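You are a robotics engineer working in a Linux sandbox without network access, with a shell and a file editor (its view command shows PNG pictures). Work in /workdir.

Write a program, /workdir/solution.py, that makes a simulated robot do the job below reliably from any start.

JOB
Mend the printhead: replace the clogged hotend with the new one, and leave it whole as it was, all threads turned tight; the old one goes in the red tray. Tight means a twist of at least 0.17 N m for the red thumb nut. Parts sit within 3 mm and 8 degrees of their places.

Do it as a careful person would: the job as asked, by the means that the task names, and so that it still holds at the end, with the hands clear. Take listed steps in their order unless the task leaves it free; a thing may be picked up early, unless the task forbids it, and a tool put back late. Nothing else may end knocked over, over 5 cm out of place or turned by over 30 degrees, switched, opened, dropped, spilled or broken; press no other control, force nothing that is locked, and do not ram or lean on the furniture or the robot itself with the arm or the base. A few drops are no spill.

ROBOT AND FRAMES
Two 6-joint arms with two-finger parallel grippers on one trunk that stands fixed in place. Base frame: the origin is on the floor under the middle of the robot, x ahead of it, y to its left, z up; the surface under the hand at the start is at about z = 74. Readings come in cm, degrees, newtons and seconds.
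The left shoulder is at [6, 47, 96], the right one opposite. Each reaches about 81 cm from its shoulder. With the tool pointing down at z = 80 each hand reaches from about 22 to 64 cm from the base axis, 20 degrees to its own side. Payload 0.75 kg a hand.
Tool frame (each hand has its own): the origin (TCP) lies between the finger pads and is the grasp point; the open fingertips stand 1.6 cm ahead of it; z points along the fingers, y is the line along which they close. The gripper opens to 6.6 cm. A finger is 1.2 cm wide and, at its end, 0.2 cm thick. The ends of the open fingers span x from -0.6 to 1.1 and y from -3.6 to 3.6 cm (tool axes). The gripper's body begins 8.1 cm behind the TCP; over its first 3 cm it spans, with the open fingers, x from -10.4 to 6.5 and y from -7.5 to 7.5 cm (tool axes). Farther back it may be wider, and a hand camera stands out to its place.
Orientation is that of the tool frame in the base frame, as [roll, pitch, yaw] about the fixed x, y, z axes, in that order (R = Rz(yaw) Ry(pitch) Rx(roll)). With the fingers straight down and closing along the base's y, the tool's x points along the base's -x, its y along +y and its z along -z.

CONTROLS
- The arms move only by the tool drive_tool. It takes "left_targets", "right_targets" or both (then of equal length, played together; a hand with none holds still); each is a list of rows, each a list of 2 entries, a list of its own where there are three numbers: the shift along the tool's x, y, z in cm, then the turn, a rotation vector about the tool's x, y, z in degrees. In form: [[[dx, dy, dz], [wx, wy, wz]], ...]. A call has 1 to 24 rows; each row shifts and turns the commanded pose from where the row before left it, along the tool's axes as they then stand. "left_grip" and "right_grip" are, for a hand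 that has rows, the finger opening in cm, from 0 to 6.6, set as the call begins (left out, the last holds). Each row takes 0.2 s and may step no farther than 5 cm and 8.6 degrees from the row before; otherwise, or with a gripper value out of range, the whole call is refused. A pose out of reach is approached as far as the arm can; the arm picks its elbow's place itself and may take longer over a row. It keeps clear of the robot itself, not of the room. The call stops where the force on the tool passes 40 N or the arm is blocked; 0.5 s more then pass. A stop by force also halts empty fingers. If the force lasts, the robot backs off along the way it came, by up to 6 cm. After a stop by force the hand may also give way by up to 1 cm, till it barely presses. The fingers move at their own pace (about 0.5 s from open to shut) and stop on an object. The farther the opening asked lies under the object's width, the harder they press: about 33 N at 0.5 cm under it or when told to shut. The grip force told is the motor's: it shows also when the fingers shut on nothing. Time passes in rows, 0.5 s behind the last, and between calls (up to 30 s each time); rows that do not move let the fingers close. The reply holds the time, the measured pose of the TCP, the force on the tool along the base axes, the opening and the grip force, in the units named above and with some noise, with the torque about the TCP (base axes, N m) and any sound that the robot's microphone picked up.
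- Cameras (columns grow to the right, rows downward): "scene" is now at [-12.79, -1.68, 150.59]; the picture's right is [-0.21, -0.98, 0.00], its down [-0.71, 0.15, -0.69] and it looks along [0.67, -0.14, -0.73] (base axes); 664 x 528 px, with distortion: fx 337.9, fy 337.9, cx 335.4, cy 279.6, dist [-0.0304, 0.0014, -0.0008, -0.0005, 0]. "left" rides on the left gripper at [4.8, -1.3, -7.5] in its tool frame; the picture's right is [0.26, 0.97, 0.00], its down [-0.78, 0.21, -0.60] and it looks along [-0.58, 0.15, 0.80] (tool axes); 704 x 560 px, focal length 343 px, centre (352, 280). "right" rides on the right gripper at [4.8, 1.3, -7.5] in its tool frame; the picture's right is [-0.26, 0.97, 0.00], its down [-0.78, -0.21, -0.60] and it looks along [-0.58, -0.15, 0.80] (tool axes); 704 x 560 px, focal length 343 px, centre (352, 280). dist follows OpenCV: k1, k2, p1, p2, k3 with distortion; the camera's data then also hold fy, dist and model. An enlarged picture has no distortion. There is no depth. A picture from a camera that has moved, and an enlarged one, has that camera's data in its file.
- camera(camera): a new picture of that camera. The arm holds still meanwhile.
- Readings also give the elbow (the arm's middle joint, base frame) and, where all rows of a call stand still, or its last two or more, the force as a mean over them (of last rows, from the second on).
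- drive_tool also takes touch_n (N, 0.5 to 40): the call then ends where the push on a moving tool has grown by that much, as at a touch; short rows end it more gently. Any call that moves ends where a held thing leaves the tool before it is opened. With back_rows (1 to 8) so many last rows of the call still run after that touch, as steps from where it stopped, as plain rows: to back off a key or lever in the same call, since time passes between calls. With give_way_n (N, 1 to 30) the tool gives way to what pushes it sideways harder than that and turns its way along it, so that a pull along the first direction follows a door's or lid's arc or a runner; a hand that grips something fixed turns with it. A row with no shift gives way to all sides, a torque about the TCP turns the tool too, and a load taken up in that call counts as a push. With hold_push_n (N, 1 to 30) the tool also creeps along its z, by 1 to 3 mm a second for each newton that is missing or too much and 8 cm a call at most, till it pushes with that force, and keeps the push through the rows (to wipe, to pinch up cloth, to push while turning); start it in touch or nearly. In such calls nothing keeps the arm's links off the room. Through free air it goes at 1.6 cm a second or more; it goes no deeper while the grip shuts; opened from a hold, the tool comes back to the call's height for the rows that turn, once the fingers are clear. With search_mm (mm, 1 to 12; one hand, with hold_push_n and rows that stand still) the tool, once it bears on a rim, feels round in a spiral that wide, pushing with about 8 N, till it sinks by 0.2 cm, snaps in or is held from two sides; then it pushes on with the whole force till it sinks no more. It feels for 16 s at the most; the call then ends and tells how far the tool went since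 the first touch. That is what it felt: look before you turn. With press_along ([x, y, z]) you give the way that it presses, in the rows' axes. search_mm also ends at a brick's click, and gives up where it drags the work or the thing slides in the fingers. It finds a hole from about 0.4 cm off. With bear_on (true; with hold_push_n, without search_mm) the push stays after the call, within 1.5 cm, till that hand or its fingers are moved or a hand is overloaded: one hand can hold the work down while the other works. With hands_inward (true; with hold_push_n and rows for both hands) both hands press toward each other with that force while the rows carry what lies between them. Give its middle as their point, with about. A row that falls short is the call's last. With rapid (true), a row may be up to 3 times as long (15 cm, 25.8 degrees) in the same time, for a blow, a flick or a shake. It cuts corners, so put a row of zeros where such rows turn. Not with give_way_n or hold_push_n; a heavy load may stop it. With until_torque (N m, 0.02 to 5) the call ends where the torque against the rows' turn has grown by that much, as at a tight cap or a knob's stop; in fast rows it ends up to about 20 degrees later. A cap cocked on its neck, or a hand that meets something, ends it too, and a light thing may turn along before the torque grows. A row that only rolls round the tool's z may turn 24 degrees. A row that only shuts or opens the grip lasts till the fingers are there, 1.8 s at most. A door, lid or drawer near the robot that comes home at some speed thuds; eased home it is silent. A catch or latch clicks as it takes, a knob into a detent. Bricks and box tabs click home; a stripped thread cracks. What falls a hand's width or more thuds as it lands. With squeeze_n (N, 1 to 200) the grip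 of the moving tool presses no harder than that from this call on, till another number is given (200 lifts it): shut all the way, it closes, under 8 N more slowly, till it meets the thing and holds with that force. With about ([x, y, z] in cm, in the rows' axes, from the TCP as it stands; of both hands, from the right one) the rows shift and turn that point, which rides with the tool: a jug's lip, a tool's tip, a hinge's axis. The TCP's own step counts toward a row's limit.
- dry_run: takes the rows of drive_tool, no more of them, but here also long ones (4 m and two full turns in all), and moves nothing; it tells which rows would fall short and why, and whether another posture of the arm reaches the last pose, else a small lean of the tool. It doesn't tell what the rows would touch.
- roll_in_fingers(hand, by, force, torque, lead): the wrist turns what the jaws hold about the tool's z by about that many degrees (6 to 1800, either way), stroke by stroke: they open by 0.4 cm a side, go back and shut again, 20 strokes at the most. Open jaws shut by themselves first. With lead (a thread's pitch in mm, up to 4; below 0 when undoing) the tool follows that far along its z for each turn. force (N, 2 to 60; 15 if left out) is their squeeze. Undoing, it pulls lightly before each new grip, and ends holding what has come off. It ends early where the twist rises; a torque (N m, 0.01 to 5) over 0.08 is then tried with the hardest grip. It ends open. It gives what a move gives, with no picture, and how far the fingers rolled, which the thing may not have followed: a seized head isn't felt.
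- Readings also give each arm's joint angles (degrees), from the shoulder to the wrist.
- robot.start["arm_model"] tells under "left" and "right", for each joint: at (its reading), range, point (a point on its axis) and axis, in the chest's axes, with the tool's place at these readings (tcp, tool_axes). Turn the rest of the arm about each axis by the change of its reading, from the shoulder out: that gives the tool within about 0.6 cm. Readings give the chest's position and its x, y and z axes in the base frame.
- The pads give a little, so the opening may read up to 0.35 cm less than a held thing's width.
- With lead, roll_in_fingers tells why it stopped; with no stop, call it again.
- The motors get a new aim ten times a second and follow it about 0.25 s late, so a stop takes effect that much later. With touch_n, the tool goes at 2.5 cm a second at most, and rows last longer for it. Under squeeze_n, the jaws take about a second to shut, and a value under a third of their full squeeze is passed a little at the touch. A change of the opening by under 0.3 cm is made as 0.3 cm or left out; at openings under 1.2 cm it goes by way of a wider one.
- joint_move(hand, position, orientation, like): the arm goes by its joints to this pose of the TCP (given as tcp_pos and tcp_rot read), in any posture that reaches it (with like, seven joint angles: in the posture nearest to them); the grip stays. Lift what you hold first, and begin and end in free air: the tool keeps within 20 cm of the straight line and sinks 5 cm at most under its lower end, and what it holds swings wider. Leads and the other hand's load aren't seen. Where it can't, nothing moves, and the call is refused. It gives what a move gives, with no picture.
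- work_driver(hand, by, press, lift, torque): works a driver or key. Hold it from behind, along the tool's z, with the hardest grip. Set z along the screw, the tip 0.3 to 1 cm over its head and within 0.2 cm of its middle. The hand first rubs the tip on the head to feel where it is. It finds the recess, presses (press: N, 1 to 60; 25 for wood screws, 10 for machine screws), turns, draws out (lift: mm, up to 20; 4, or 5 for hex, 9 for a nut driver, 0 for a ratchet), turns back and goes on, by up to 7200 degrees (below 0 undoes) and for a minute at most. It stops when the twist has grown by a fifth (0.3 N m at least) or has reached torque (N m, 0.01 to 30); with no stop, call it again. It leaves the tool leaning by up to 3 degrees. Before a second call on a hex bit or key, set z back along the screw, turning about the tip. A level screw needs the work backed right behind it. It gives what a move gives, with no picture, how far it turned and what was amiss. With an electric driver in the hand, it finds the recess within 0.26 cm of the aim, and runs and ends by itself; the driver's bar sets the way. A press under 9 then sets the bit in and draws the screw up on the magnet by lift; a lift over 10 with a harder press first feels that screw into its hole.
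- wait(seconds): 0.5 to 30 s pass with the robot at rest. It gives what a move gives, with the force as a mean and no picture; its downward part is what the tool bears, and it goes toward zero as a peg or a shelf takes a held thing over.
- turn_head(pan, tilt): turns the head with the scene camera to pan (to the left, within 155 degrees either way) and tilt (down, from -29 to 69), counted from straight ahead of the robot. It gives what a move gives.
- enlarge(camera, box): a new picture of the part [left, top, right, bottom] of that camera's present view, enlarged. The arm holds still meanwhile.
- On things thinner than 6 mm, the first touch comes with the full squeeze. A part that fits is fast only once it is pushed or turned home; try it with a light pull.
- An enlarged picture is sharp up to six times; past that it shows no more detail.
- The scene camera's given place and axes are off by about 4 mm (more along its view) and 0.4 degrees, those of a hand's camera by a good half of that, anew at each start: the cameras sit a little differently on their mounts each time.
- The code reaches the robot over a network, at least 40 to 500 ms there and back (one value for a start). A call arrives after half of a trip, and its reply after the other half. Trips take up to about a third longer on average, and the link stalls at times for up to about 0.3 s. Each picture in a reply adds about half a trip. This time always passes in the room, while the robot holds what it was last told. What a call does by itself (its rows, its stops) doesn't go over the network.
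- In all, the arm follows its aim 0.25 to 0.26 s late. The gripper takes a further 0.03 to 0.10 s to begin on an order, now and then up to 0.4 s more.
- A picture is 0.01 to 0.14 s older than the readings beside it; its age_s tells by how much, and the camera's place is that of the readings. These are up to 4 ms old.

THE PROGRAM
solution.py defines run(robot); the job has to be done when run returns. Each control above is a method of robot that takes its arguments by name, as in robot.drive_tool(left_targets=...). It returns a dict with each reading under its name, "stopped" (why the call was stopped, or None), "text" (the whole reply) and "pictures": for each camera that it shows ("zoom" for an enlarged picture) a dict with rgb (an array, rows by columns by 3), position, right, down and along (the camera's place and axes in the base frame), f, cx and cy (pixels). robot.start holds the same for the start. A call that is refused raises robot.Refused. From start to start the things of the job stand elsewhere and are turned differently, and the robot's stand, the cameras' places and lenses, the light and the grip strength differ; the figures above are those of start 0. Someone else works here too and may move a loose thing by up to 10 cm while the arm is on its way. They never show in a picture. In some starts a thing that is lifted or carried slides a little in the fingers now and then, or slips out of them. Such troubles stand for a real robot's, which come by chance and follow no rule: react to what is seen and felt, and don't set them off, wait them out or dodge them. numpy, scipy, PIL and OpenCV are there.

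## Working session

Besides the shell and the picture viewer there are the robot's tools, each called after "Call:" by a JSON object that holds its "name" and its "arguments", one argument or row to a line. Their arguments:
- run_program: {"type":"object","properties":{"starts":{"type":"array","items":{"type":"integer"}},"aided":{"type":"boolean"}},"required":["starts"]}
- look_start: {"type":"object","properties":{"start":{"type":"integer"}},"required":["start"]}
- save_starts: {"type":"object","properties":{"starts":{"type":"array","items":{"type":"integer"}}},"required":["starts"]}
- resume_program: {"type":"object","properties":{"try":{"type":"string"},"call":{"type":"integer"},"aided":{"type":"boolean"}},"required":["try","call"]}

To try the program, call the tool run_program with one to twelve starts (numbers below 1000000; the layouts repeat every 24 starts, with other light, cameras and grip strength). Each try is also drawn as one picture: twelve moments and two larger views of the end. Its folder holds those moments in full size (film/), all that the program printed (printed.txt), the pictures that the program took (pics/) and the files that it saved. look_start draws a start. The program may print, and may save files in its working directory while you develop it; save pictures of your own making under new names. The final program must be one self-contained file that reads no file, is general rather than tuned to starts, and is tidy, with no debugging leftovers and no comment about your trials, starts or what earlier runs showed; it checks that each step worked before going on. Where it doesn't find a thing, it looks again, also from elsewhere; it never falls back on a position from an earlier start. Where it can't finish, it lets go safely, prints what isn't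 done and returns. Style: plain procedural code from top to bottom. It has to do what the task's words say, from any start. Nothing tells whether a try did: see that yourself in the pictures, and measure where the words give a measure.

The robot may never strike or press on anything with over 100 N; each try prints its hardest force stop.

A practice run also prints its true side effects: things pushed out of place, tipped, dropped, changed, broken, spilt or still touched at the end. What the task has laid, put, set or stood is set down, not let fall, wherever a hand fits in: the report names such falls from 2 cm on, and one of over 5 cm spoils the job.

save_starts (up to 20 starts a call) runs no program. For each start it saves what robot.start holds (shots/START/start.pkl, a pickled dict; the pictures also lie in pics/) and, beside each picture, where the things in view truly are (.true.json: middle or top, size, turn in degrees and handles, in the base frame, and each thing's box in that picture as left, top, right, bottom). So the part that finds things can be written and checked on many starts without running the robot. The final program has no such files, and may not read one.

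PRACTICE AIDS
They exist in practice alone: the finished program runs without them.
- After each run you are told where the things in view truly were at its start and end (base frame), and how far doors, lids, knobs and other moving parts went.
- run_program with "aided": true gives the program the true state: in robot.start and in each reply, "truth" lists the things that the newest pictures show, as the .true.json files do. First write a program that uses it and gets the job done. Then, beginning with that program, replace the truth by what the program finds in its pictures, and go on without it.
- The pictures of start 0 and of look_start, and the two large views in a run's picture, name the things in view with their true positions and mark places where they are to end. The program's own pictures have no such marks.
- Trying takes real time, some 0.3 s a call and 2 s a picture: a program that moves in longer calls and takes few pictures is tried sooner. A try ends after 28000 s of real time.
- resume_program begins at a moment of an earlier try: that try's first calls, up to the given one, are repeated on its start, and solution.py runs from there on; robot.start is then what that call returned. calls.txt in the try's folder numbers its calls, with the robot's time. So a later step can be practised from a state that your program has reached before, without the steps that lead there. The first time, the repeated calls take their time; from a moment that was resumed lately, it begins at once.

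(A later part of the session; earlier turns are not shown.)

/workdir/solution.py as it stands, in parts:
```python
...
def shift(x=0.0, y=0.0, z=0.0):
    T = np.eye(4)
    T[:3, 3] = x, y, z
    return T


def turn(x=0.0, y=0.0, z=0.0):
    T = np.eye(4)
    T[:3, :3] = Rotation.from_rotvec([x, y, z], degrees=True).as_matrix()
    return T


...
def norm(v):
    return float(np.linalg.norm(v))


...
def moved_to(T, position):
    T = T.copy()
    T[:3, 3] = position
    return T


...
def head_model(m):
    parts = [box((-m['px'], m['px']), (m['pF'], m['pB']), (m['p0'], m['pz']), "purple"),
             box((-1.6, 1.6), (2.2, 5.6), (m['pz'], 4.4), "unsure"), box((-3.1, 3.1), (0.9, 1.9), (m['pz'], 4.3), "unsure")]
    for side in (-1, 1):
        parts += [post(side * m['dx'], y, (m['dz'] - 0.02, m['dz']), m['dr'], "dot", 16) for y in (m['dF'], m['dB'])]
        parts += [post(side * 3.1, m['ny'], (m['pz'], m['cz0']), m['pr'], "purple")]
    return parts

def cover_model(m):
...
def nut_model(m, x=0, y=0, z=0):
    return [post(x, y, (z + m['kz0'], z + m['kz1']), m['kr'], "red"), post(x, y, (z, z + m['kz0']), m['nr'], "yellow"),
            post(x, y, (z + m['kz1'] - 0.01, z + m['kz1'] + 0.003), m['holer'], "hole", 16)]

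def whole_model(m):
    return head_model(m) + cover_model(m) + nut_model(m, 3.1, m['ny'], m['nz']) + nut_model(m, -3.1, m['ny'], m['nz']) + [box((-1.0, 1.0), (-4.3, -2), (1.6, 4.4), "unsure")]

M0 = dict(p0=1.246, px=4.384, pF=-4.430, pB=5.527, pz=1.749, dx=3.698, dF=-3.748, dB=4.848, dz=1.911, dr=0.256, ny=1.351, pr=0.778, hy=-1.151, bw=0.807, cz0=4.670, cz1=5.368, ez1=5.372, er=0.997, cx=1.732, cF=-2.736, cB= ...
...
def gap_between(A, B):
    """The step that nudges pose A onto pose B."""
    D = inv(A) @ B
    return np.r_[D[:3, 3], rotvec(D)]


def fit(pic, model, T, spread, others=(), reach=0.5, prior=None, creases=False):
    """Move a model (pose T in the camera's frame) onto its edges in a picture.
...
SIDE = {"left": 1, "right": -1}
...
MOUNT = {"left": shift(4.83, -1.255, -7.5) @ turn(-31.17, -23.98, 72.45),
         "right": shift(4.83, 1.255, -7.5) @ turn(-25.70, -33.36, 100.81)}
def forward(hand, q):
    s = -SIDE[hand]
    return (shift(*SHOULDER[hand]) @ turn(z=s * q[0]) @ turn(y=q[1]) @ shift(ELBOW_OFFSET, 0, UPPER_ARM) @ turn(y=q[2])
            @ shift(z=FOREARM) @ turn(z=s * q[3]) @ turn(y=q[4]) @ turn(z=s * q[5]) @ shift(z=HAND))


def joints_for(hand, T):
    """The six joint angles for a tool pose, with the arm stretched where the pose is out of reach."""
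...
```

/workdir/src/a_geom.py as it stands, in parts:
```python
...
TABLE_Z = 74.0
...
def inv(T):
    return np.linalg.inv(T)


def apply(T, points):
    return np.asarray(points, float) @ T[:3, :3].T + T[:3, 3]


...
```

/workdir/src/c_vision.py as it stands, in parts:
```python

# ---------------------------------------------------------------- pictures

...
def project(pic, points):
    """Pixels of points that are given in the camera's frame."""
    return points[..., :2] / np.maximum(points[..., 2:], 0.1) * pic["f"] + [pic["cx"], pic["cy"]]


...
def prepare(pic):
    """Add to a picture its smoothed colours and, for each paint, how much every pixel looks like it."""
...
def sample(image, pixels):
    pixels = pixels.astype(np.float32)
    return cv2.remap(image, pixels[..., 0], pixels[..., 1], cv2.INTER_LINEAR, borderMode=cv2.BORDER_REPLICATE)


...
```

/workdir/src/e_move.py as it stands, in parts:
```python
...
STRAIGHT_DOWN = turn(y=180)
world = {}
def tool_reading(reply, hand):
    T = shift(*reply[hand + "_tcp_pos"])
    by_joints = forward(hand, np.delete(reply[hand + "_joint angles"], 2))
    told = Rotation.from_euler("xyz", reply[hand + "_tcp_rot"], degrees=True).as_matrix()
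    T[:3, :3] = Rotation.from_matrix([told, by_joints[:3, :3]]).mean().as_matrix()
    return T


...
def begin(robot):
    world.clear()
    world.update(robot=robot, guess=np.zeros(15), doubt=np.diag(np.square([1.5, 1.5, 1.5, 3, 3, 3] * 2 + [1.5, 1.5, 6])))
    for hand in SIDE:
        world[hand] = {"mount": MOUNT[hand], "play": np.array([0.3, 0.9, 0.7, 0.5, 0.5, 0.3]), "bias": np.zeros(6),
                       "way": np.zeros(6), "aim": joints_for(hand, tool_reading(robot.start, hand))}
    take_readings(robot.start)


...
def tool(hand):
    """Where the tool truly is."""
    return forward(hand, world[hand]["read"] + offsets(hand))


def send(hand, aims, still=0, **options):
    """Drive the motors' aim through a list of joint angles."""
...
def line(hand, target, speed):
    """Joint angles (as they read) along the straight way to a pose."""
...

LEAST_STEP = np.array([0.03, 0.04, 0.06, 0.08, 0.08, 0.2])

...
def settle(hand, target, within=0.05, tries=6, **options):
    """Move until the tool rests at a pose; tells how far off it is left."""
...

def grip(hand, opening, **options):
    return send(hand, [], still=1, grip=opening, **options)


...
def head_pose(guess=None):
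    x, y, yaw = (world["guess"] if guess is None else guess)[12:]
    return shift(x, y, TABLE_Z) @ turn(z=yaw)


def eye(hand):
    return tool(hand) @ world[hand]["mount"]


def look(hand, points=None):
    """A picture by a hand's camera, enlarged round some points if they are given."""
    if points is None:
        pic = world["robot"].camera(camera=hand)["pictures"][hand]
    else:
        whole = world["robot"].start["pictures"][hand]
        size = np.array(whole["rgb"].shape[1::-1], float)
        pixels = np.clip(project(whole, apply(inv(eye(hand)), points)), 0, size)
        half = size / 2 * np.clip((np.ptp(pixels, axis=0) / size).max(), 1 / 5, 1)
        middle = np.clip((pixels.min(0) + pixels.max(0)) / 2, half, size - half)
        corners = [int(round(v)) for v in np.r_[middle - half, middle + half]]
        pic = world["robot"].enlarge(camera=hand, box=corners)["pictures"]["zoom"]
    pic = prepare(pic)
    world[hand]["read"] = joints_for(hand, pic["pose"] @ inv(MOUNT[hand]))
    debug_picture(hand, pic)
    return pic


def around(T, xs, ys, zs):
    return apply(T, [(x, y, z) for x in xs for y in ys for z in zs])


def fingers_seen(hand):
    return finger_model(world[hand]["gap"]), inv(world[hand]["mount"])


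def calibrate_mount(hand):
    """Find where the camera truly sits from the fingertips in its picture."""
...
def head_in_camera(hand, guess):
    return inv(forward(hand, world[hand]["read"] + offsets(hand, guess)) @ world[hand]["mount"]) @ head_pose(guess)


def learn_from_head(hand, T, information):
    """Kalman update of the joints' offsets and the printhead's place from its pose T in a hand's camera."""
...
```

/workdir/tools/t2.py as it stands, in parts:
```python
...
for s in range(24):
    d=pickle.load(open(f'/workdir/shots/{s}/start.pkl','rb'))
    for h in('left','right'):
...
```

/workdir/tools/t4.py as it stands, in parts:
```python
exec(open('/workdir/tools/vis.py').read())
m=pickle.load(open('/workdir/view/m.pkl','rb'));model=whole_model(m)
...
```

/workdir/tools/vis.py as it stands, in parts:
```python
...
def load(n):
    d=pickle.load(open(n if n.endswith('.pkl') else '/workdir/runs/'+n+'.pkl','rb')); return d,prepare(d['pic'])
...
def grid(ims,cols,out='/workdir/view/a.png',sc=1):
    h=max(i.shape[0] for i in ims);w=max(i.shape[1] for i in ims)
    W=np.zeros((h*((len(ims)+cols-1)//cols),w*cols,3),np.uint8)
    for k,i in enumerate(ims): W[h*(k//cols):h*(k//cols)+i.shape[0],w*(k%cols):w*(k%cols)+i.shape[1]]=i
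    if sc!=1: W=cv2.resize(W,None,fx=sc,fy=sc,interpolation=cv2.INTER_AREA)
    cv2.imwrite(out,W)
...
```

```bash
cd /workdir && cat > tools/top.py <<'EOF'
exec(open('/workdir/tools/vis.py').read())
ims=[]
for s in range(24):
    d=pickle.load(open(f'/workdir/shots/{s}/start.pkl','rb')); pic=prepare(d['pictures']['scene'])
    xs=np.arange(85,10,-0.4); ys=np.arange(62,-45,-0.4)
    P=np.stack(list(np.meshgrid(xs,ys,indexing='ij'))+[np.full((len(xs),len(ys)),74.)],-1)
    u=project(pic,apply(inv(pic['pose']),P)); im=sample(pic['rgb'],u)[:,:,::-1].copy()
    f=lambda x,y:(int((62-y)/0.4),int((85-x)/0.4))
    for sg in(1,-1): cv2.circle(im,f(6,47*sg),int(58/0.4),(0,255,0),1)
    for x in (20,30): cv2.line(im,f(x,62),f(x,55),(0,255,255),1)
    cv2.putText(im,str(s),(3,14),0,0.5,(0,255,255),1); ims.append(im)
grid(ims,6)
EOF
python3 tools/top.py
```

```text
(no output)
```

View /workdir/view/a.png

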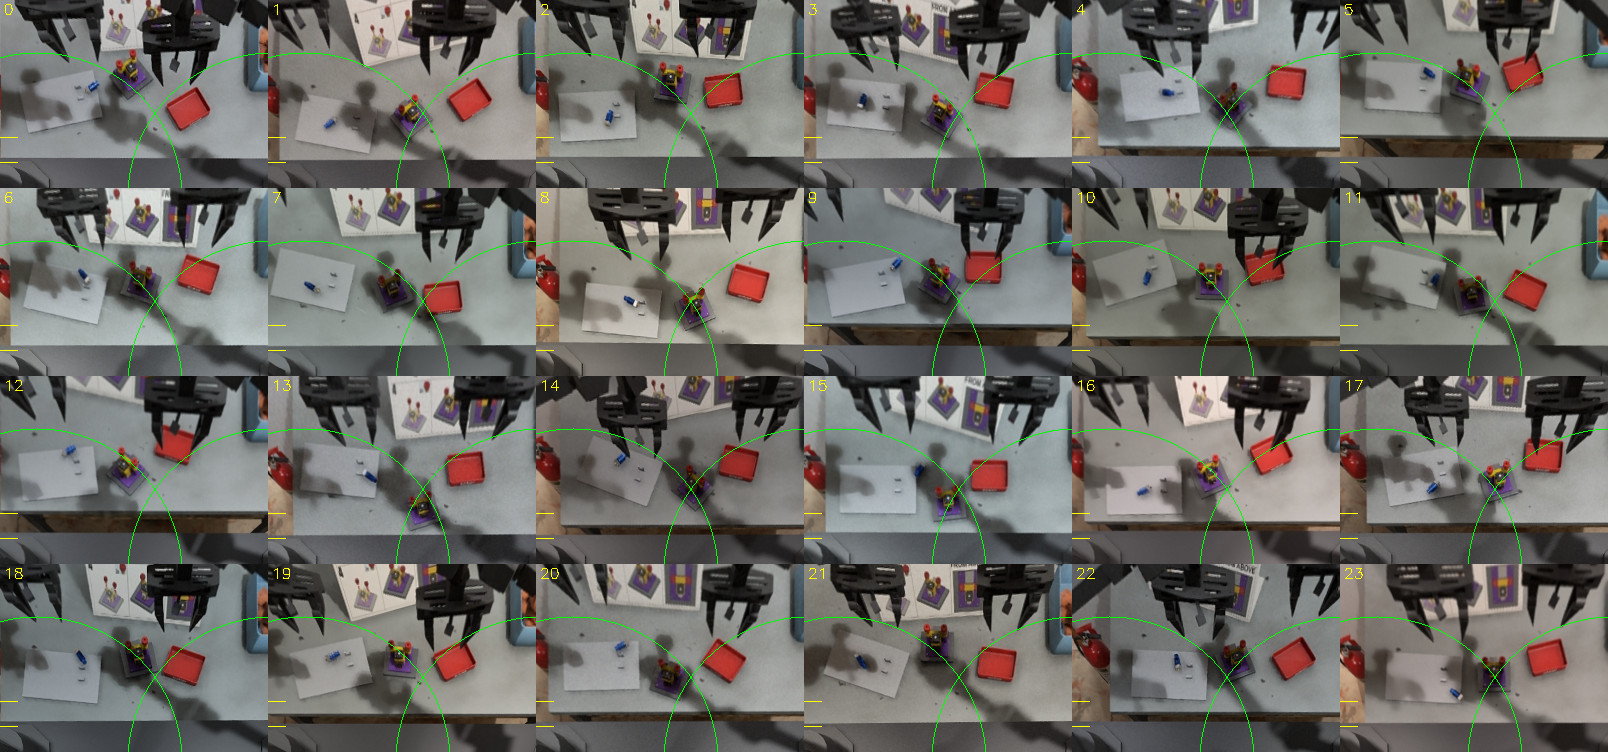

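```bash
cd /workdir && head -30 runs/005_start1/calls.txt | cut -c1-150; grep -n "camera\|enlarge" runs/005_start1/calls.txt | head -5 | cut -c1-150
python3 - <<'EOF'
import pickle
for s in range(24):
    d=pickle.load(open(f'/workdir/shots/{s}/start.pkl','rb')); print(s,d['left_tcp_pos'],d['right_tcp_pos'],d['pictures']['left']['f'],d['pictures']['left']['cx'],d['pictures']['left']['cy'], 'dist' in d['pictures']['left'])
EOF
```

```text
1 3.1 s drive_tool
2 3.3 s enlarge
3 6.2 s drive_tool
4 6.4 s enlarge
5 9.2 s drive_tool
6 9.4 s enlarge
7 13.9 s drive_tool
8 14.2 s enlarge
9 18.0 s drive_tool
10 19.0 s drive_tool
11 19.9 s drive_tool
12 20.8 s drive_tool
13 21.8 s drive_tool
14 22.7 s drive_tool
15 23.6 s drive_tool
16 24.5 s drive_tool
17 25.4 s drive_tool
18 26.4 s drive_tool
19 27.3 s drive_tool
20 28.2 s drive_tool
21 29.1 s drive_tool
22 30.0 s drive_tool
23 30.9 s drive_tool
24 31.8 s drive_tool
25 32.7 s drive_tool
26 33.6 s drive_tool
27 35.0 s drive_tool
28 35.9 s drive_tool
29 36.9 s drive_tool
30 37.8 s drive_tool
2:2 3.3 s enlarge
4:4 6.4 s enlarge
6:6 9.4 s enlarge
8:8 14.2 s enlarge
99:99 102.1 s enlarge
0 [31.1, 16.72, 106.77] [28.36, -5.08, 103.14] 342.9 352.0 280.0 False
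1 [38.58, 27.63, 103.58] [28.34, -5.17, 107.67] 342.9 352.0 280.0 False
2 [29.86, 18.98, 108.04] [34.87, -5.06, 103.4] 342.9 352.0 280.0 False
3 [36.23, 20.62, 98.65] [28.24, -5.63, 105.09] 342.9 352.0 280.0 False
4 [26.39, 11.76, 107.35] [36.39, -20.33, 104.1] 342.9 352.0 280.0 False
5 [41.52, 26.96, 100.07] [34.88, -4.67, 101.46] 342.9 352.0 280.0 False
6 [38.17, 16.74, 98.71] [33.49, -11.02, 104.72] 342.9 352.0 280.0 False
7 [45.2, 37.9, 103.42] [34.85, -4.97, 99.04] 342.9 352.0 280.0 False
8 [27.01, 10.25, 106.24] [32.54, -13.42, 104.91] 342.9 352.0 280.0 False
9 [42.87, 34.36, 102.01] [34.77, -5.54, 100.1] 342.9 352.0 280.0 False
10 [35.45, 22.13, 107.4] [27.66, -8.11, 105.54] 342.9 352.0 280.0 False
11 [30.65, 17.55, 107.19] [34.76, -5.67, 103.29] 342.9 352.0 280.0 False
12 [33.12, 25.54, 108.09] [28.47, -4.16, 105.85] 342.9 352.0 280.0 False
13 [31.88, 15.21, 103.48] [32.23, -14.41, 104.88] 342.9 352.0 280.0 False
14 [32.66, 13.47, 99.83] [38.05, -16.88, 99.0] 342.9 352.0 280.0 False
15 [31.96, 15.06, 105.49] [33.07, -12.2, 101.28] 342.9 352.0 280.0 False
16 [34.86, 23.08, 104.67] [27.87, -7.33, 105.87] 342.9 352.0 280.0 False
17 [38.75, 15.32, 95.65] [26.42, -11.48, 107.34] 342.9 352.0 280.0 False
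18 [36.88, 27.54, 101.43] [34.71, -5.9, 100.67] 342.9 352.0 280.0 False
19 [36.15, 29.94, 100.19] [28.21, -5.54, 104.66] 342.9 352.0 280.0 False
20 [38.59, 25.22, 103.98] [34.13, -8.65, 100.21] 342.9 352.0 280.0 False
21 [36.77, 19.7, 100.67] [33.39, -11.07, 102.92] 342.9 352.0 280.0 False
22 [28.05, 6.76, 106.25] [36.82, -19.66, 103.38] 342.9 352.0 280.0 False
23 [27.23, 9.66, 106.84] [32.17, -14.45, 105.75] 342.9 352.0 280.0 False
```

```bash
cd /workdir && python3 - <<'EOF'
s=open('src/e_move.py').read()
s=s.replace('''        world[hand] = {"mount": MOUNT[hand], "play": np.array([0.3, 0.9, 0.7, 0.5, 0.5, 0.3]), "bias": np.zeros(6),
                       "way": np.zeros(6), "aim": joints_for(hand, tool_reading(robot.start, hand))}''',
'''        world[hand] = {"mount": MOUNT[hand], "lens": robot.start["pictures"][hand], "bias": np.zeros(6),
                       "aim": joints_for(hand, tool_reading(robot.start, hand))}''')
a=s.index('LEAST_STEP = ');b=s.index('def grip(')
s=s[:a]+'''PLAY = np.array([0.06, 0.75, 0.2, 0.1, 0.15, 0.2])
LEAST_STEP = np.array([0.03, 0.08, 0.08, 0.08, 0.08, 0.2])


def move(hand, target, speed=3.0, learn=True, **options):
    """Go straight to a pose, leading each joint by the play that its friction gives it."""
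    arm = world[hand]
    before, far = arm["read"].copy(), norm(gap_between(tool(hand), target)[:3]) > 1
    path = line(hand, target, speed)
    aims, aim, last, way = [], arm["aim"], before, np.zeros(6)
    for q in path:
        go = np.abs(q - last) > LEAST_STEP
        way = np.where(go, np.sign(q - last), way)
        lead = way * PLAY - arm["bias"]
        if not aims and len(path) > 1:
            aims.append(np.where(go, before + lead, aim))
        aim, last = np.where(way != 0, q + lead, aim), np.where(go, q, last)
        aims.append(aim)
    reply = send(hand, aims, **options)
    if learn and not reply["stopped"]:
        arm["bias"] = arm["bias"] + np.where(way != 0, arm["read"] - path[-1], 0) * (0.9 if far else 0.6)
    return reply


def off_by(hand, target):
    """How far the tool is from a pose: a miss along the fingers and a turn count for less than one across them."""
    step = gap_between(tool(hand), target)
    return max(norm(step[:2]), abs(step[2]) * 0.4, norm(step[3:]) * 0.07)


def settle(hand, target, within=0.06, tries=8, **options):
    """Move until the tool rests at a pose; tells how far off it is left."""
    for n in range(tries):
        if n and off_by(hand, target) < within * (1 + n / tries):
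            break
        move(hand, target, **options)
    debug_settle(hand, target, n)
    return off_by(hand, target)


'''+s[b:]
s=s.replace('whole = world["robot"].start["pictures"][hand]','whole = world[hand]["lens"]')
open('src/e_move.py','w').write(s)
EOF
cat > src/z_debug.py <<'EOF'


import pickle, base64, zlib, time
np.set_printoptions(precision=2, suppress=True, linewidth=200)
COUNT = [0]
def plain_world():
    w = {k: v for k, v in world.items() if k != "robot"}
    for h in SIDE:
        w[h] = dict(w[h], lens={k: (np.broadcast_to(np.uint8(0), v.shape).shape if k == "rgb" else v) for k, v in w[h]["lens"].items() if k in ("rgb", "f", "cx", "cy")})
    return w
def debug_picture(hand, pic):
    COUNT[0] += 1
    keep = {k: v for k, v in pic.items() if k not in ("smooth", "paint", "pose", "dist")}
    pickle.dump({"pic": keep, "hand": hand, "world": plain_world(), "truth": world["robot"].last.get("truth")}, open("p%03d.pkl" % COUNT[0], "wb"))
    print("[p%03d]" % COUNT[0], end=" ")
def debug_settle(hand, target, n):
    print("  settle", n, gap_between(target, tool(hand)))
def thing(r, name):
    return [t for t in r.get('truth', []) if t['name'] == name and 'centre' in t]
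def show(tag, r, h):
    print(tag, 't', r['time_s'], 'pos', tool(h)[:3, 3], 'F', r[h+'_contact_force'], 'T', r[h+'_torque'], 'gap', r[h+'_finger_gap'], r[h+'_grip_force'], r['stopped'] or '')
def extra(r):
    return ' | '.join(l for l in r['text'].split('\n') if not l.startswith(('left_', 'right_', 'chest', 'head pan', 'time_s')))
class Counted:
    def __init__(self, robot, n=0):
        self.robot, self.n, self.start, self.Refused, self.last = robot, n, robot.start, robot.Refused, robot.start
    def __getattr__(self, name):
        def call(**k):
            self.n += 1
            self.last = getattr(self.robot, name)(**k)
            return self.last
        return call
def checkpoint(name):
    pickle.dump((world["robot"].n, COUNT[0], plain_world()), open("ck_%s.pkl" % name, "wb"))
    print("== checkpoint", name, "call", world["robot"].n, "t", world["robot"].last["time_s"])
def restore(robot):
    n, COUNT[0], w = pickle.loads(zlib.decompress(base64.b64decode(SAVED)))
    world.clear(); world.update(w, robot=Counted(robot, n))
    for h in SIDE:
        world[h]["lens"]["rgb"] = np.zeros(world[h]["lens"]["rgb"], np.uint8)
EOF
cat > tools/build.sh <<'EOF'
#!/bin/bash
# build.sh EXPFILE [RUN CHECKPOINT]
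cd /workdir; cat src/[a-y]_*.py src/z_debug.py exp/common.py $1 > solution.py
if [ -n "$2" ]; then python3 -c "
import base64,zlib,pickle,glob
f=glob.glob('runs/$2*/ck_$3.pkl')[0]; b=open(f,'rb').read(); print(f,'call',pickle.loads(b)[0])
open('solution.py','a').write('\nSAVED=%r\n'%base64.b64encode(zlib.compress(b)))"; fi
python3 -m py_compile solution.py
EOF
cat > exp/common.py <<'EOF'

WHOLE = whole_model(M0)
BARE = head_model(M0)
COVER = cover_model(M0)
NUT = nut_model(M0)
def see_head(h, model=WHOLE, reach=0.4, others=()):
    pic = look(h, around(head_pose(), (-5.5, 5.5), (-5.5, 6.5), (1, 8)))
    T0 = head_in_camera(h, world["guess"])
    T, share, info = fit(pic, model, T0, [2, 2, 2, 6, 6, 6], [fingers_seen(h)] + [(m, T0 @ P) for m, P in others], reach=reach)
    if share > 0.4: learn_from_head(h, T, info)
    print('head', round(share, 2), 'innov', gap_between(T0, T), 'at', world['guess'][12:])
    return pic, T
def view_pose(h, P, yaw, pitch, dist):
    R = turn(z=yaw) @ STRAIGHT_DOWN @ turn(y=pitch)
    return moved_to(R, np.array(P) - R[:3, :3] @ apply(MOUNT[h], [0, 0, dist]))
def spin_to(h, angle, rise=0.0, **options):
    arm = world[h]; a = arm['aim']; n = int(np.ceil(abs(angle - a[5]) / 23.5))
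    if rise == 0:
        return send(h, [a + np.eye(6)[5] * (angle - a[5]) * k / n for k in range(1, n + 1)], **options)
def with_spin(h, T, angle):
    q = joints_for(h, T); q[5] = angle
    return forward(h, q)
EOF
cat > exp/e7.py <<'EOF'
def run(robot):
    begin(Counted(robot))
    s = robot.start
    t = thing(s, 'printhead')[0]
    world['guess'][12:] = t['centre'][0], t['centre'][1], t['yaw']
    h = 'left'
    move('right', shift(30, -35, 100) @ STRAIGHT_DOWN)
    calibrate_mount(h)
    P = apply(head_pose(), [0, 0, 4])
    for yaw, pitch in ((-45, 10), (10, 10), (-100, 5)):
        move(h, view_pose(h, P, yaw, pitch, 21)); see_head(h, reach=1.5)
    checkpoint('cal')
    side = -1
    N = lambda z, spin: with_spin(h, head_pose() @ shift(side * 3.1, 1.35, z) @ STRAIGHT_DOWN, spin)
    settle(h, N(10.5, -150), grip=3.2, within=0.15); see_head(h)
    settle(h, N(6.65 + 1.72, -150), speed=0.7); see_head(h)
    checkpoint('at_nut')
    z = 0
    rest = BARE + COVER + nut_model(M0, -side * 3.1, 1.35, 5.4)
    for i in range(8):
        r = grip(h, 0, squeeze_n=25); show('grip', r, h)
        r = spin_to(h, 0); show('turn', r, h)
        pic, T = see_head(h, rest, others=[(NUT, shift(side * 3.1, 1.35, 5.4 + z))])
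        Tn, share, _ = fit(pic, NUT, T @ shift(side * 3.1, 1.35, 5.4 + z), [0.1, 0.1, 0.5, 3, 3, 0.01], [fingers_seen(h), (rest, T)], reach=0.3)
        print('  nut', round(share, 2), gap_between(T @ shift(side * 3.1, 1.35, 5.4), Tn), 'tool', gap_between(head_pose() @ shift(side * 3.1, 1.35, 6.65 + 1.72), tool(h))[:3], [(t['centre'], t['yaw']) for t in thing(world['robot'].last, 'red thumb nut')])
        z = gap_between(T @ shift(side * 3.1, 1.35, 5.4), Tn)[2]
        r = spin_to(h, 150); show('turn', r, h); print(extra(r))
        checkpoint('stroke%d' % i)
        grip(h, 2.9)
        spin_to(h, -150)
        settle(h, N(6.65 + 1.72 + z, -150), speed=0.7, within=0.08)
EOF
tools/build.sh exp/e7.py
```

```text
(no output)
```

Call:
{"name": "run_program", "arguments": {
  "starts": [1],
  "aided": true
}}

```text
start 1: the program crashed; ended at 14 s after 8 calls; force stops 0; side effects: none; picture: runs/009_start1/film.png
truly, at the start (base frame, cm): printhead middle [38.2, 3.9, 77.1], turned -51.0 degrees; new hotend middle [36.0, 35.4, 75.7], turned 39.0 degrees; fan cover middle [38.1, 3.9, 78.1], turned -51.0 degrees; red thumb nut middle [37.4, 7.2, 80.6], turned -51.0 degrees; red thumb nut middle [41.3, 2.4, 80.6], turned -51.0 degrees; clogged hotend middle [37.5, 3.4, 77.4], turned -51.0 degrees; red tray top [44.9, -19.3, 74.4], turned -56.0 degrees; spares board middle [36.3, 33.9, 75.1], turned -101.0 degrees; red tray middle [44.9, -19.3, 75.2], turned -56.0 degrees
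truly, at the end (base frame, cm): printhead middle [38.2, 3.9, 77.1], turned -51.0 degrees; new hotend middle [36.0, 35.4, 75.7], turned 39.0 degrees; fan cover middle [38.1, 3.9, 78.1], turned -51.0 degrees; red thumb nut middle [37.4, 7.2, 80.6], turned -51.0 degrees; red thumb nut middle [41.3, 2.4, 80.6], turned -51.0 degrees; clogged hotend middle [37.5, 3.4, 77.4], turned -51.0 degrees; red tray top [44.9, -19.3, 74.4], turned -56.0 degrees; spares board middle [36.3, 33.9, 75.1], turned -101.0 degrees; red tray middle [44.9, -19.3, 75.2], turned -56.0 degrees; printhead leaflet middle [73.4, 4.4, 87.3], turned -76.0 degrees; orange t-shirt middle [61.1, -52.2, 77.6], its own corners (two of the hem, then the upper outer ends) [[61.5, -60.1, 74.5], [60.7, -52.9, 74.5], [70.9, -47.3, 74.5], [53.4, -57.7, 74.5]], the middle of its top edge [63.3, -43.8, 74.9], 21% lying open; laundry bin middle [62.0, -52.5, 78.2], turned 0.0 degrees
[p001] mount left [ 0.09 -0.04  0.28 -0.11  0.    0.07] 0.94
[p002] head 0.82 innov [-0.09 -0.44  0.19 -0.97  0.6  -4.13] at [ 38.52   3.79 -54.31]
[p003] head 0.9 innov [ 0.27  0.29 -0.03  0.19 -0.48  0.02] at [ 38.36   3.95 -51.57]
[p004] head 0.74 innov [ 0.    0.07 -0.04  0.15 -0.09  0.08] at [ 38.39   3.93 -51.67]
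Traceback (most recent call last):
  File "solution.py", line 595, in run
    checkpoint('cal')
    ~~~~~~~~~~^^^^^^^
  File "solution.py", line 556, in checkpoint
    print("== checkpoint", name, "call", world["robot"].n, "t", world["robot"].last["time_s"])
                                                                ~~~~~~~~~~~~~~~~~~~^^^^^^^^^^
KeyError: 'time_s'
```

```bash
cd /workdir && python3 - <<'EOF'
s=open('src/z_debug.py').read()
s=s.replace('''            self.last = getattr(self.robot, name)(**k)
            return self.last''','''            r = getattr(self.robot, name)(**k)
            self.last = dict(self.last, **r)
            return r''').replace('world["robot"].last["time_s"]','world["robot"].last.get("time_s")')
open('src/z_debug.py','w').write(s)
EOF
tools/build.sh exp/e7.py
```

```text
(no output)
```

Call:
{"name": "run_program", "arguments": {
  "starts": [1],
  "aided": true
}}

```text
start 1: the program ran to its end; ended at 117 s after 74 calls; force stops 0; side effects: none; picture: runs/010_start1/film.png
truly, at the start (base frame, cm): printhead middle [38.2, 3.9, 77.1], turned -51.0 degrees; new hotend middle [36.0, 35.4, 75.7], turned 39.0 degrees; fan cover middle [38.1, 3.9, 78.1], turned -51.0 degrees; red thumb nut middle [37.4, 7.2, 80.6], turned -51.0 degrees; red thumb nut middle [41.3, 2.4, 80.6], turned -51.0 degrees; clogged hotend middle [37.5, 3.4, 77.4], turned -51.0 degrees; red tray top [44.9, -19.3, 74.4], turned -56.0 degrees; spares board middle [36.3, 33.9, 75.1], turned -101.0 degrees; red tray middle [44.9, -19.3, 75.2], turned -56.0 degrees
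truly, at the end (base frame, cm): printhead middle [38.2, 4.0, 77.1], turned -51.0 degrees; new hotend middle [36.0, 35.4, 75.7], turned 39.0 degrees; fan cover middle [38.1, 3.9, 78.1], turned -51.0 degrees; red thumb nut middle [37.4, 7.3, 81.2], turned -145.0 degrees; red thumb nut middle [41.3, 2.5, 80.6], turned -51.0 degrees; clogged hotend middle [37.5, 3.4, 77.4], turned -51.0 degrees; red tray top [44.9, -19.3, 74.4], turned -56.0 degrees; spares board middle [36.3, 33.9, 75.1], turned -101.0 degrees; red tray middle [44.9, -19.3, 75.2], turned -56.0 degrees; printhead leaflet middle [73.4, 4.4, 87.3], turned -76.0 degrees; orange t-shirt middle [61.1, -52.2, 77.6], its own corners (two of the hem, then the upper outer ends) [[61.5, -60.1, 74.5], [60.7, -52.9, 74.5], [70.9, -47.3, 74.5], [53.4, -57.7, 74.5]], the middle of its top edge [63.3, -43.8, 74.9], 21% lying open; laundry bin middle [62.0, -52.5, 78.2], turned 0.0 degrees
0.06] gap 2.21 21.5 
turn t 73.1 pos [37.57  7.2  82.64] F [3.2, -4.0, -0.6] T [0.18, 0.05, -0.06] gap 2.21 22.7 
[p011] head 0.83 innov [ 0.02 -0.02  0.01  0.03 -0.02  0.04] at [ 38.39   3.97 -51.73]
  nut 0.59 [-0.01  0.01  0.35 -0.05  0.87  0.  ] tool [0.07 0.01 0.28] [([37.4, 7.3, 81.0], -124.0), ([41.3, 2.4, 80.6], -51.0)]
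turn t 75.7 pos [37.56  7.22 82.69] F [1.2, -3.2, 0.1] T [0.01, -0.16, -0.05] gap 2.21 22.5 
left joints allow a turn about the tool's z of: [320.0, -20.0]
== checkpoint stroke4 call 48 t 75.7
  settle 1 [ 0.03  0.01  0.04 -0.13  0.06  0.07]
grip t 82.3 pos [37.52  7.24 82.69] F [1.7, -1.4, -0.1] T [-0.13, 0.21, 0.0] gap 2.21 22.6 
turn t 84.4 pos [37.58  7.2  82.73] F [2.5, -3.1, 0.8] T [-0.04, 0.06, 0.0] gap 2.21 23.0 
[p012] head 0.82 innov [ 0.01 -0.    0.01  0.06 -0.04  0.07] at [ 38.38   3.96 -51.7 ]
  nut 0.65 [-0.01 -0.    0.45 -0.17  0.84 -0.  ] tool [0.1  0.01 0.36] [([37.4, 7.3, 81.1], -179.0), ([41.3, 2.4, 80.6], -51.0)]
turn t 87.0 pos [37.55  7.26 82.76] F [-0.1, -0.6, -0.4] T [-0.2, -0.32, -0.03] gap 2.21 22.6 
left joints allow a turn about the tool's z of: [320.0, -20.0]
== checkpoint stroke5 call 55 t 87.0
  settle 1 [-0.02 -0.06  0.06  0.08 -0.17 -0.11]
grip t 93.7 pos [37.5   7.24 82.76] F [3.6, -5.4, -0.3] T [0.16, 0.28, 0.05] gap 2.24 22.5 
turn t 95.8 pos [37.58  7.19 82.8 ] F [4.2, -4.2, -0.6] T [0.09, 0.22, 0.0] gap 2.24 21.8 
[p013] head 0.82 innov [-0.05  0.03  0.01 -0.   -0.01  0.11] at [ 38.37   3.99 -51.65]
  nut 0.62 [-0.04 -0.    0.58  0.16  0.63  0.  ] tool [0.11 0.01 0.45] [([37.4, 7.3, 81.1], 123.0), ([41.3, 2.4, 80.6], -51.0)]
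turn t 98.4 pos [37.55  7.25 82.84] F [4.9, -4.5, 1.1] T [0.2, 0.07, -0.07] gap 2.24 21.8 
left joints allow a turn about the tool's z of: [320.0, -20.0]
== checkpoint stroke6 call 62 t 98.4
  settle 2 [ 0.02 -0.04 -0.03 -0.01  0.21  0.06]
grip t 105.9 pos [37.48  7.25 82.98] F [3.0, -3.2, 0.0] T [-0.22, -0.25, -0.01] gap 2.24 22.6 
turn t 108.0 pos [37.5   7.23 83.1 ] F [8.4, -10.6, -0.7] T [0.0, 0.03, 0.0] gap 2.24 22.3 
[p014] head 0.81 innov [ 0.03  0.02  0.   -0.01 -0.04  0.01] at [ 38.39   3.99 -51.65]
  nut 0.58 [-0.02 -0.    0.61  0.09  0.55  0.  ] tool [ 0.06 -0.01  0.74] [([37.3, 7.3, 81.3], 64.0), ([41.3, 2.5, 80.6], -51.0)]
turn t 110.6 pos [37.48  7.31 83.08] F [4.6, -5.2, 0.5] T [-0.18, -0.2, 0.03] gap 2.24 21.8 
left joints allow a turn about the tool's z of: [320.0, -20.0]
== checkpoint stroke7 call 70 t 110.6
  settle 2 [-0.04  0.   -0.03  0.07 -0.17  0.06]
```

```bash
cd /workdir; ls runs; cut -c1-170 runs/010_start1/printed.txt | head -60
```

```text
003_start6
004_start1
005_start1
006_start1
007_start1
008_start1
008_start2
009_start1
010_start1
[p001] mount left [ 0.09 -0.04  0.28 -0.11  0.    0.07] 0.94
[p002] head 0.82 innov [-0.08 -0.43  0.21 -0.99  0.6  -4.12] at [ 38.52   3.79 -54.31]
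[p003] head 0.88 innov [ 0.27  0.29 -0.05  0.21 -0.48  0.02] at [ 38.36   3.95 -51.57]
[p004] head 0.76 innov [ 0.01  0.06 -0.04  0.13 -0.1   0.07] at [ 38.4    3.93 -51.69]
== checkpoint cal call 8 t 14.0
  settle 2 [ 0.06 -0.1   0.11  0.02 -0.21 -0.34]
[p005] head 0.7 innov [ 0.04 -0.04  0.   -0.17  0.01 -0.06] at [ 38.42   3.93 -51.73]
  settle 2 [-0.03  0.01  0.15  0.02  0.06 -0.32]
[p006] head 0.66 innov [ 0.03 -0.04 -0.   -0.23  0.02 -0.13] at [ 38.45   3.94 -51.81]
== checkpoint at_nut call 14 t 22.1
grip t 23.9 pos [37.48  7.26 82.01] F [-2.2, 3.1, 0.0] T [-0.03, -0.36, 0.02] gap 2.27 22.6 
turn t 26.0 pos [37.58  7.24 82.05] F [-0.3, 1.0, 3.1] T [-0.02, 0.0, -0.02] gap 2.27 22.8 
[p007] head 0.86 innov [-0.12  0.   -0.04  0.14  0.11 -0.  ] at [ 38.42   3.96 -51.79]
  nut 0.61 [-0.    0.    0.01 -0.34  0.98 -0.  ] tool [ 0.09  0.   -0.32] [([37.4, 7.3, 80.6], 101.0), ([41.3, 2.4, 80.6], -51.0)]
turn t 28.5 pos [37.56  7.26 82.1 ] F [-3.6, 3.6, 1.1] T [-0.16, -0.38, -0.07] gap 2.27 22.2 
left joints allow a turn about the tool's z of: [320.0, -20.0]
== checkpoint stroke0 call 18 t 28.5
  settle 2 [-0.01 -0.04  0.04  0.16 -0.11  0.13]
grip t 36.4 pos [37.53  7.23 82.34] F [1.7, -3.4, 0.4] T [0.17, 0.06, 0.0] gap 2.27 23.1 
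turn t 38.5 pos [37.6   7.2  82.38] F [0.9, -1.9, 0.1] T [-0.08, -0.03, -0.07] gap 2.27 22.6 
[p008] head 0.84 innov [-0.01 -0.    0.04  0.03 -0.02  0.03] at [ 38.4    3.97 -51.77]
  nut 0.55 [-0.02 -0.    0.1  -0.2   0.51  0.  ] tool [ 0.12  0.01 -0.02] [([37.4, 7.3, 80.7], 45.0), ([41.3, 2.4, 80.6], -51.0)]
turn t 41.1 pos [37.55  7.27 82.39] F [2.4, -3.0, -0.1] T [-0.17, 0.04, -0.01] gap 2.27 22.4 
left joints allow a turn about the tool's z of: [320.0, -20.0]
== checkpoint stroke1 call 26 t 41.1
  settle 2 [ 0.07  0.06  0.03 -0.05  0.24  0.16]
grip t 48.7 pos [37.61  7.19 82.44] F [3.4, -2.5, 0.3] T [-0.24, -0.02, 0.01] gap 2.24 22.5 
turn t 50.9 pos [37.54  7.24 82.49] F [1.5, -1.6, 0.7] T [-0.08, -0.13, -0.06] gap 2.24 22.1 
[p009] head 0.84 innov [-0.01  0.01 -0.01  0.03 -0.    0.03] at [ 38.4    3.97 -51.76]
  nut 0.71 [-0.03 -0.    0.19 -0.02  0.82 -0.  ] tool [ 0.02 -0.    0.11] [([37.4, 7.3, 80.8], -12.0), ([41.3, 2.4, 80.6], -51.0)]
turn t 53.4 pos [37.56  7.15 82.54] F [2.8, -2.5, 0.2] T [0.14, 0.12, -0.04] gap 2.24 22.4 
left joints allow a turn about the tool's z of: [320.0, -20.0]
== checkpoint stroke2 call 34 t 53.4
  settle 1 [-0.06  0.02  0.03  0.01 -0.15 -0.  ]
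grip t 59.9 pos [37.51  7.26 82.53] F [-2.6, 0.3, 0.2] T [-0.12, -0.03, 0.01] gap 2.21 22.4 
turn t 62.0 pos [37.6   7.17 82.58] F [2.4, -3.6, 0.9] T [0.25, 0.09, -0.03] gap 2.21 21.8 
[p010] head 0.83 innov [-0.02  0.01 -0.    0.04 -0.    0.01] at [ 38.4    3.98 -51.75]
  nut 0.56 [-0.01  0.    0.28 -0.09  0.65  0.  ] tool [0.13 0.01 0.2 ] [([37.4, 7.3, 80.9], -68.0), ([41.3, 2.4, 80.6], -51.0)]
turn t 64.5 pos [37.55  7.27 82.63] F [-0.6, 1.5, 0.4] T [-0.06, -0.12, -0.09] gap 2.21 22.2 
left joints allow a turn about the tool's z of: [320.0, -20.0]
== checkpoint stroke3 call 41 t 64.5
  settle 1 [ 0.05 -0.    0.05 -0.04  0.11  0.01]
grip t 71.0 pos [37.55  7.21 82.6 ] F [4.6, -4.5, -0.2] T [0.19, 0.15, 0.06] gap 2.21 21.5 
turn t 73.1 pos [37.57  7.2  82.64] F [3.2, -4.0, -0.6] T [0.18, 0.05, -0.06] gap 2.21 22.7 
[p011] head 0.83 innov [ 0.02 -0.02  0.01  0.03 -0.02  0.04] at [ 38.39   3.97 -51.73]
  nut 0.59 [-0.01  0.01  0.35 -0.05  0.87  0.  ] tool [0.07 0.01 0.28] [([37.4, 7.3, 81.0], -124.0), ([41.3, 2.4, 80.6], -51.0)]
turn t 75.7 pos [37.56  7.22 82.69] F [1.2, -3.2, 0.1] T [0.01, -0.16, -0.05] gap 2.21 22.5 
left joints allow a turn about the tool's z of: [320.0, -20.0]
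== checkpoint stroke4 call 48 t 75.7
  settle 1 [ 0.03  0.01  0.04 -0.13  0.06  0.07]
grip t 82.3 pos [37.52  7.24 82.69] F [1.7, -1.4, -0.1] T [-0.13, 0.21, 0.0] gap 2.21 22.6 
turn t 84.4 pos [37.58  7.2  82.73] F [2.5, -3.1, 0.8] T [-0.04, 0.06, 0.0] gap 2.21 23.0 
[p012] head 0.82 innov [ 0.01 -0.    0.01  0.06 -0.04  0.07] at [ 38.38   3.96 -51.7 ]
  nut 0.65 [-0.01 -0.    0.45 -0.17  0.84 -0.  ] tool [0.1  0.01 0.36] [([37.4, 7.3, 81.1], -179.0), ([41.3, 2.4, 80.6], -51.0)]
turn t 87.0 pos [37.55  7.26 82.76] F [-0.1, -0.6, -0.4] T [-0.2, -0.32, -0.03] gap 2.21 22.6 
left joints allow a turn about the tool's z of: [320.0, -20.0]
== checkpoint stroke5 call 55 t 87.0
  settle 1 [-0.02 -0.06  0.06  0.08 -0.17 -0.11]
grip t 93.7 pos [37.5   7.24 82.76] F [3.6, -5.4, -0.3] T [0.16, 0.28, 0.05] gap 2.24 22.5 
turn t 95.8 pos [37.58  7.19 82.8 ] F [4.2, -4.2, -0.6] T [0.09, 0.22, 0.0] gap 2.24 21.8 
```

```bash
cd /workdir && cat > /tmp/v.py <<'EOF'
exec(open('/workdir/tools/vis.py').read())
import sys
ims=[]
for n in sys.argv[3:]:
    d,pic=load(n); im=((pic['rgb'][:,:,::-1]/255.)**0.75*255).astype(np.uint8).copy(); cv2.putText(im,n[-4:],(3,24),0,0.9,(0,255,255),2); ims.append(im)
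grid(ims,int(sys.argv[1]),sc=float(sys.argv[2]))
EOF
cp /tmp/v.py tools/show.py; python3 tools/show.py 2 1 010_start1/p006 010_start1/p009 010_start1/p013 010_start1/p014
```

```text
(no output)
```

View /workdir/view/a.png

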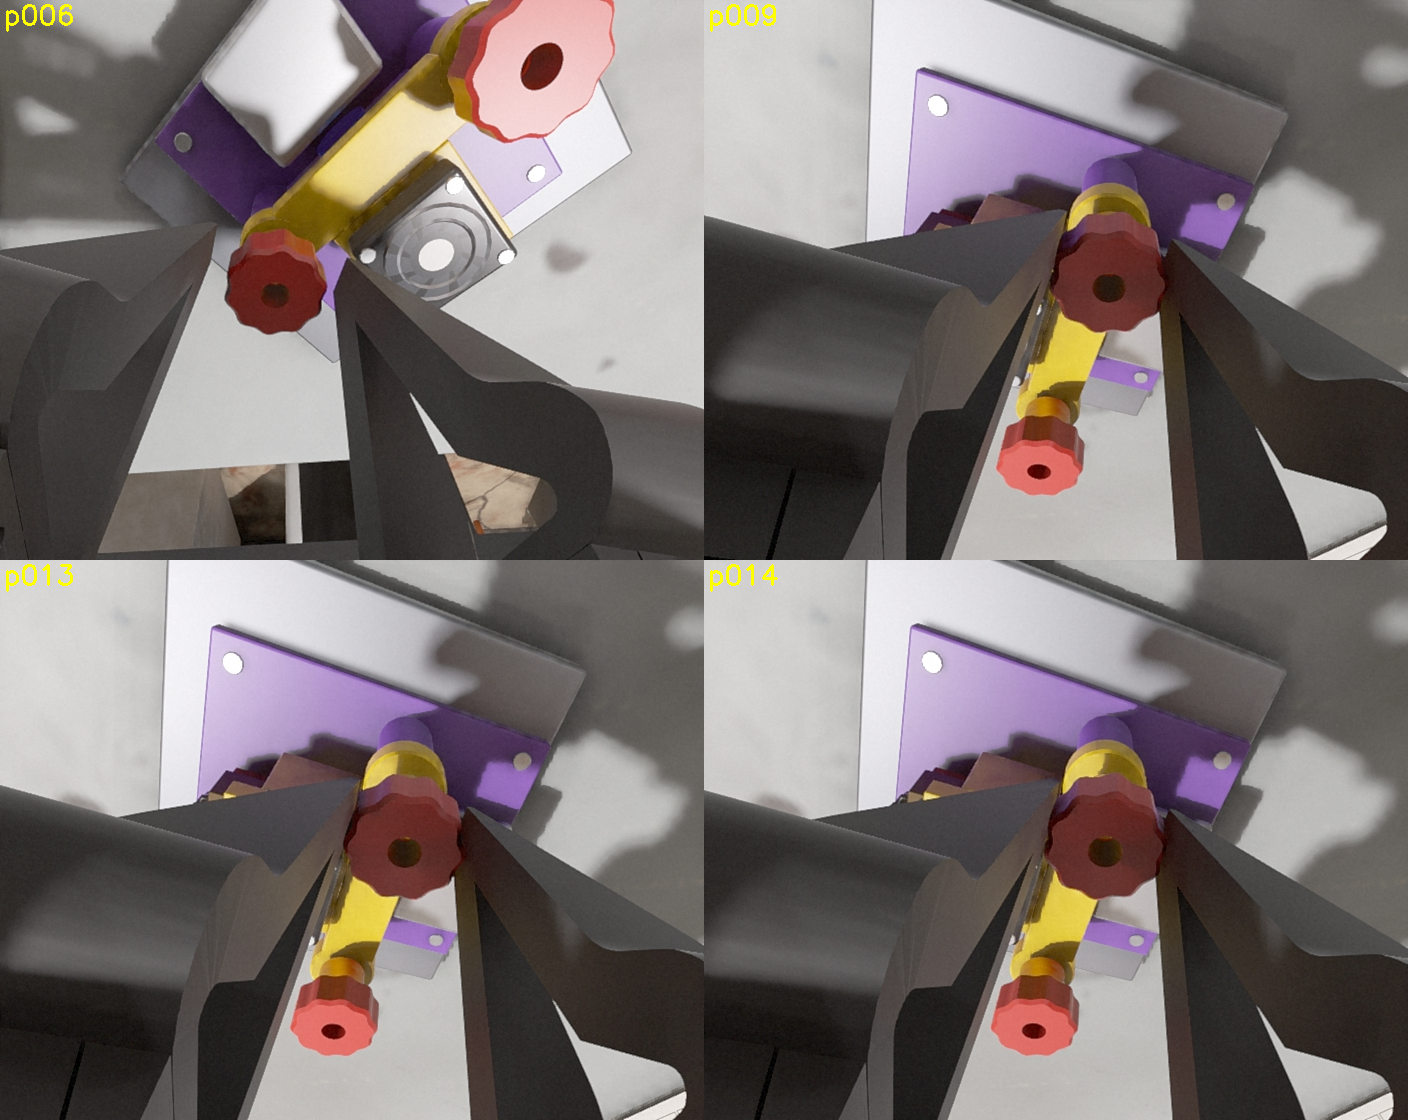

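```bash
cd /workdir
cat > exp/e8.py <<'EOF'
def nuts(): return [(t['centre'], t['yaw'], t['tilt']) for t in thing(world['robot'].last, 'red thumb nut')]
def up(h, dz, **k): return move(h, shift(z=dz) @ tool(h), **k)
def put_nut(h, xy):
    up(h, 3)
    T = with_spin(h, shift(*xy, TABLE_Z + 1.25 + 1.72) @ STRAIGHT_DOWN, 50)
    move(h, shift(z=9) @ T); settle(h, shift(z=1.5) @ T, within=0.15)
    r = move(h, shift(z=-0.3) @ T, speed=0.4, learn=False); show('put', r, h)
    look(h, around(tool(h), (-3, 3), (-3, 3), (0, 3)))
    grip(h, 3.4); up(h, 6)
    look(h, around(shift(*xy, TABLE_Z), (-3, 3), (-3, 3), (0, 3))); print(nuts())
def run(robot):
    restore(robot); h = 'left'
    for dz in (0.4, 0.6, 1.5):
        r = up(h, dz, speed=0.4); show('lift', r, h); see_head(h, BARE + COVER); print(nuts())
    put_nut(h, (31, 17))
    side = 1
    N = lambda z, spin: with_spin(h, head_pose() @ shift(side * 3.1, 1.35, z) @ STRAIGHT_DOWN, spin)
    move(h, N(12, 0)); settle(h, N(10.5, -165), grip=3.2, within=0.15); see_head(h, BARE + COVER + nut_model(M0, 3.1, 1.35, 5.4))
    for i in range(7):
        settle(h, N(6.65 + 1.72 + i * 0.09, -165), speed=0.7, within=0.08)
        r = grip(h, 0, squeeze_n=25)
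        r = spin_to(h, 165); show('turn', r, h)
        if i < 6: grip(h, 2.9); spin_to(h, -165)
    checkpoint('b_off')
    for dz in (0.4, 0.6, 1.5):
        r = up(h, dz, speed=0.4); show('lift', r, h); see_head(h, BARE + COVER); print(nuts())
    put_nut(h, (37, 16))
    checkpoint('nuts_off')
    P = apply(head_pose(), [0, 0, 4]); grip(h, 6.6)
    for yaw, pitch in ((-45, 10), (30, 0), (-100, -10)):
        move(h, view_pose(h, P, yaw, pitch, 19)); see_head(h, BARE + COVER)
    C = lambda z: head_pose() @ shift(0, -1.15, z) @ turn(z=90) @ STRAIGHT_DOWN
    settle(h, C(9), grip=4.6); see_head(h, BARE + COVER)
    settle(h, C(5.6), speed=0.7); see_head(h, BARE + COVER)
    checkpoint('at_cover')
    r = grip(h, 0, squeeze_n=20); show('grip', r, h)
    for dz in (0.5, 1, 1.5, 2):
        r = up(h, dz, speed=0.4); show('lift', r, h); see_head(h, BARE); print(gap_between(C(5.6), tool(h)))
    checkpoint('cover_up')
EOF
tools/build.sh exp/e8.py 010 stroke7
```

```text
runs/010_start1/ck_stroke7.pkl call 70
```

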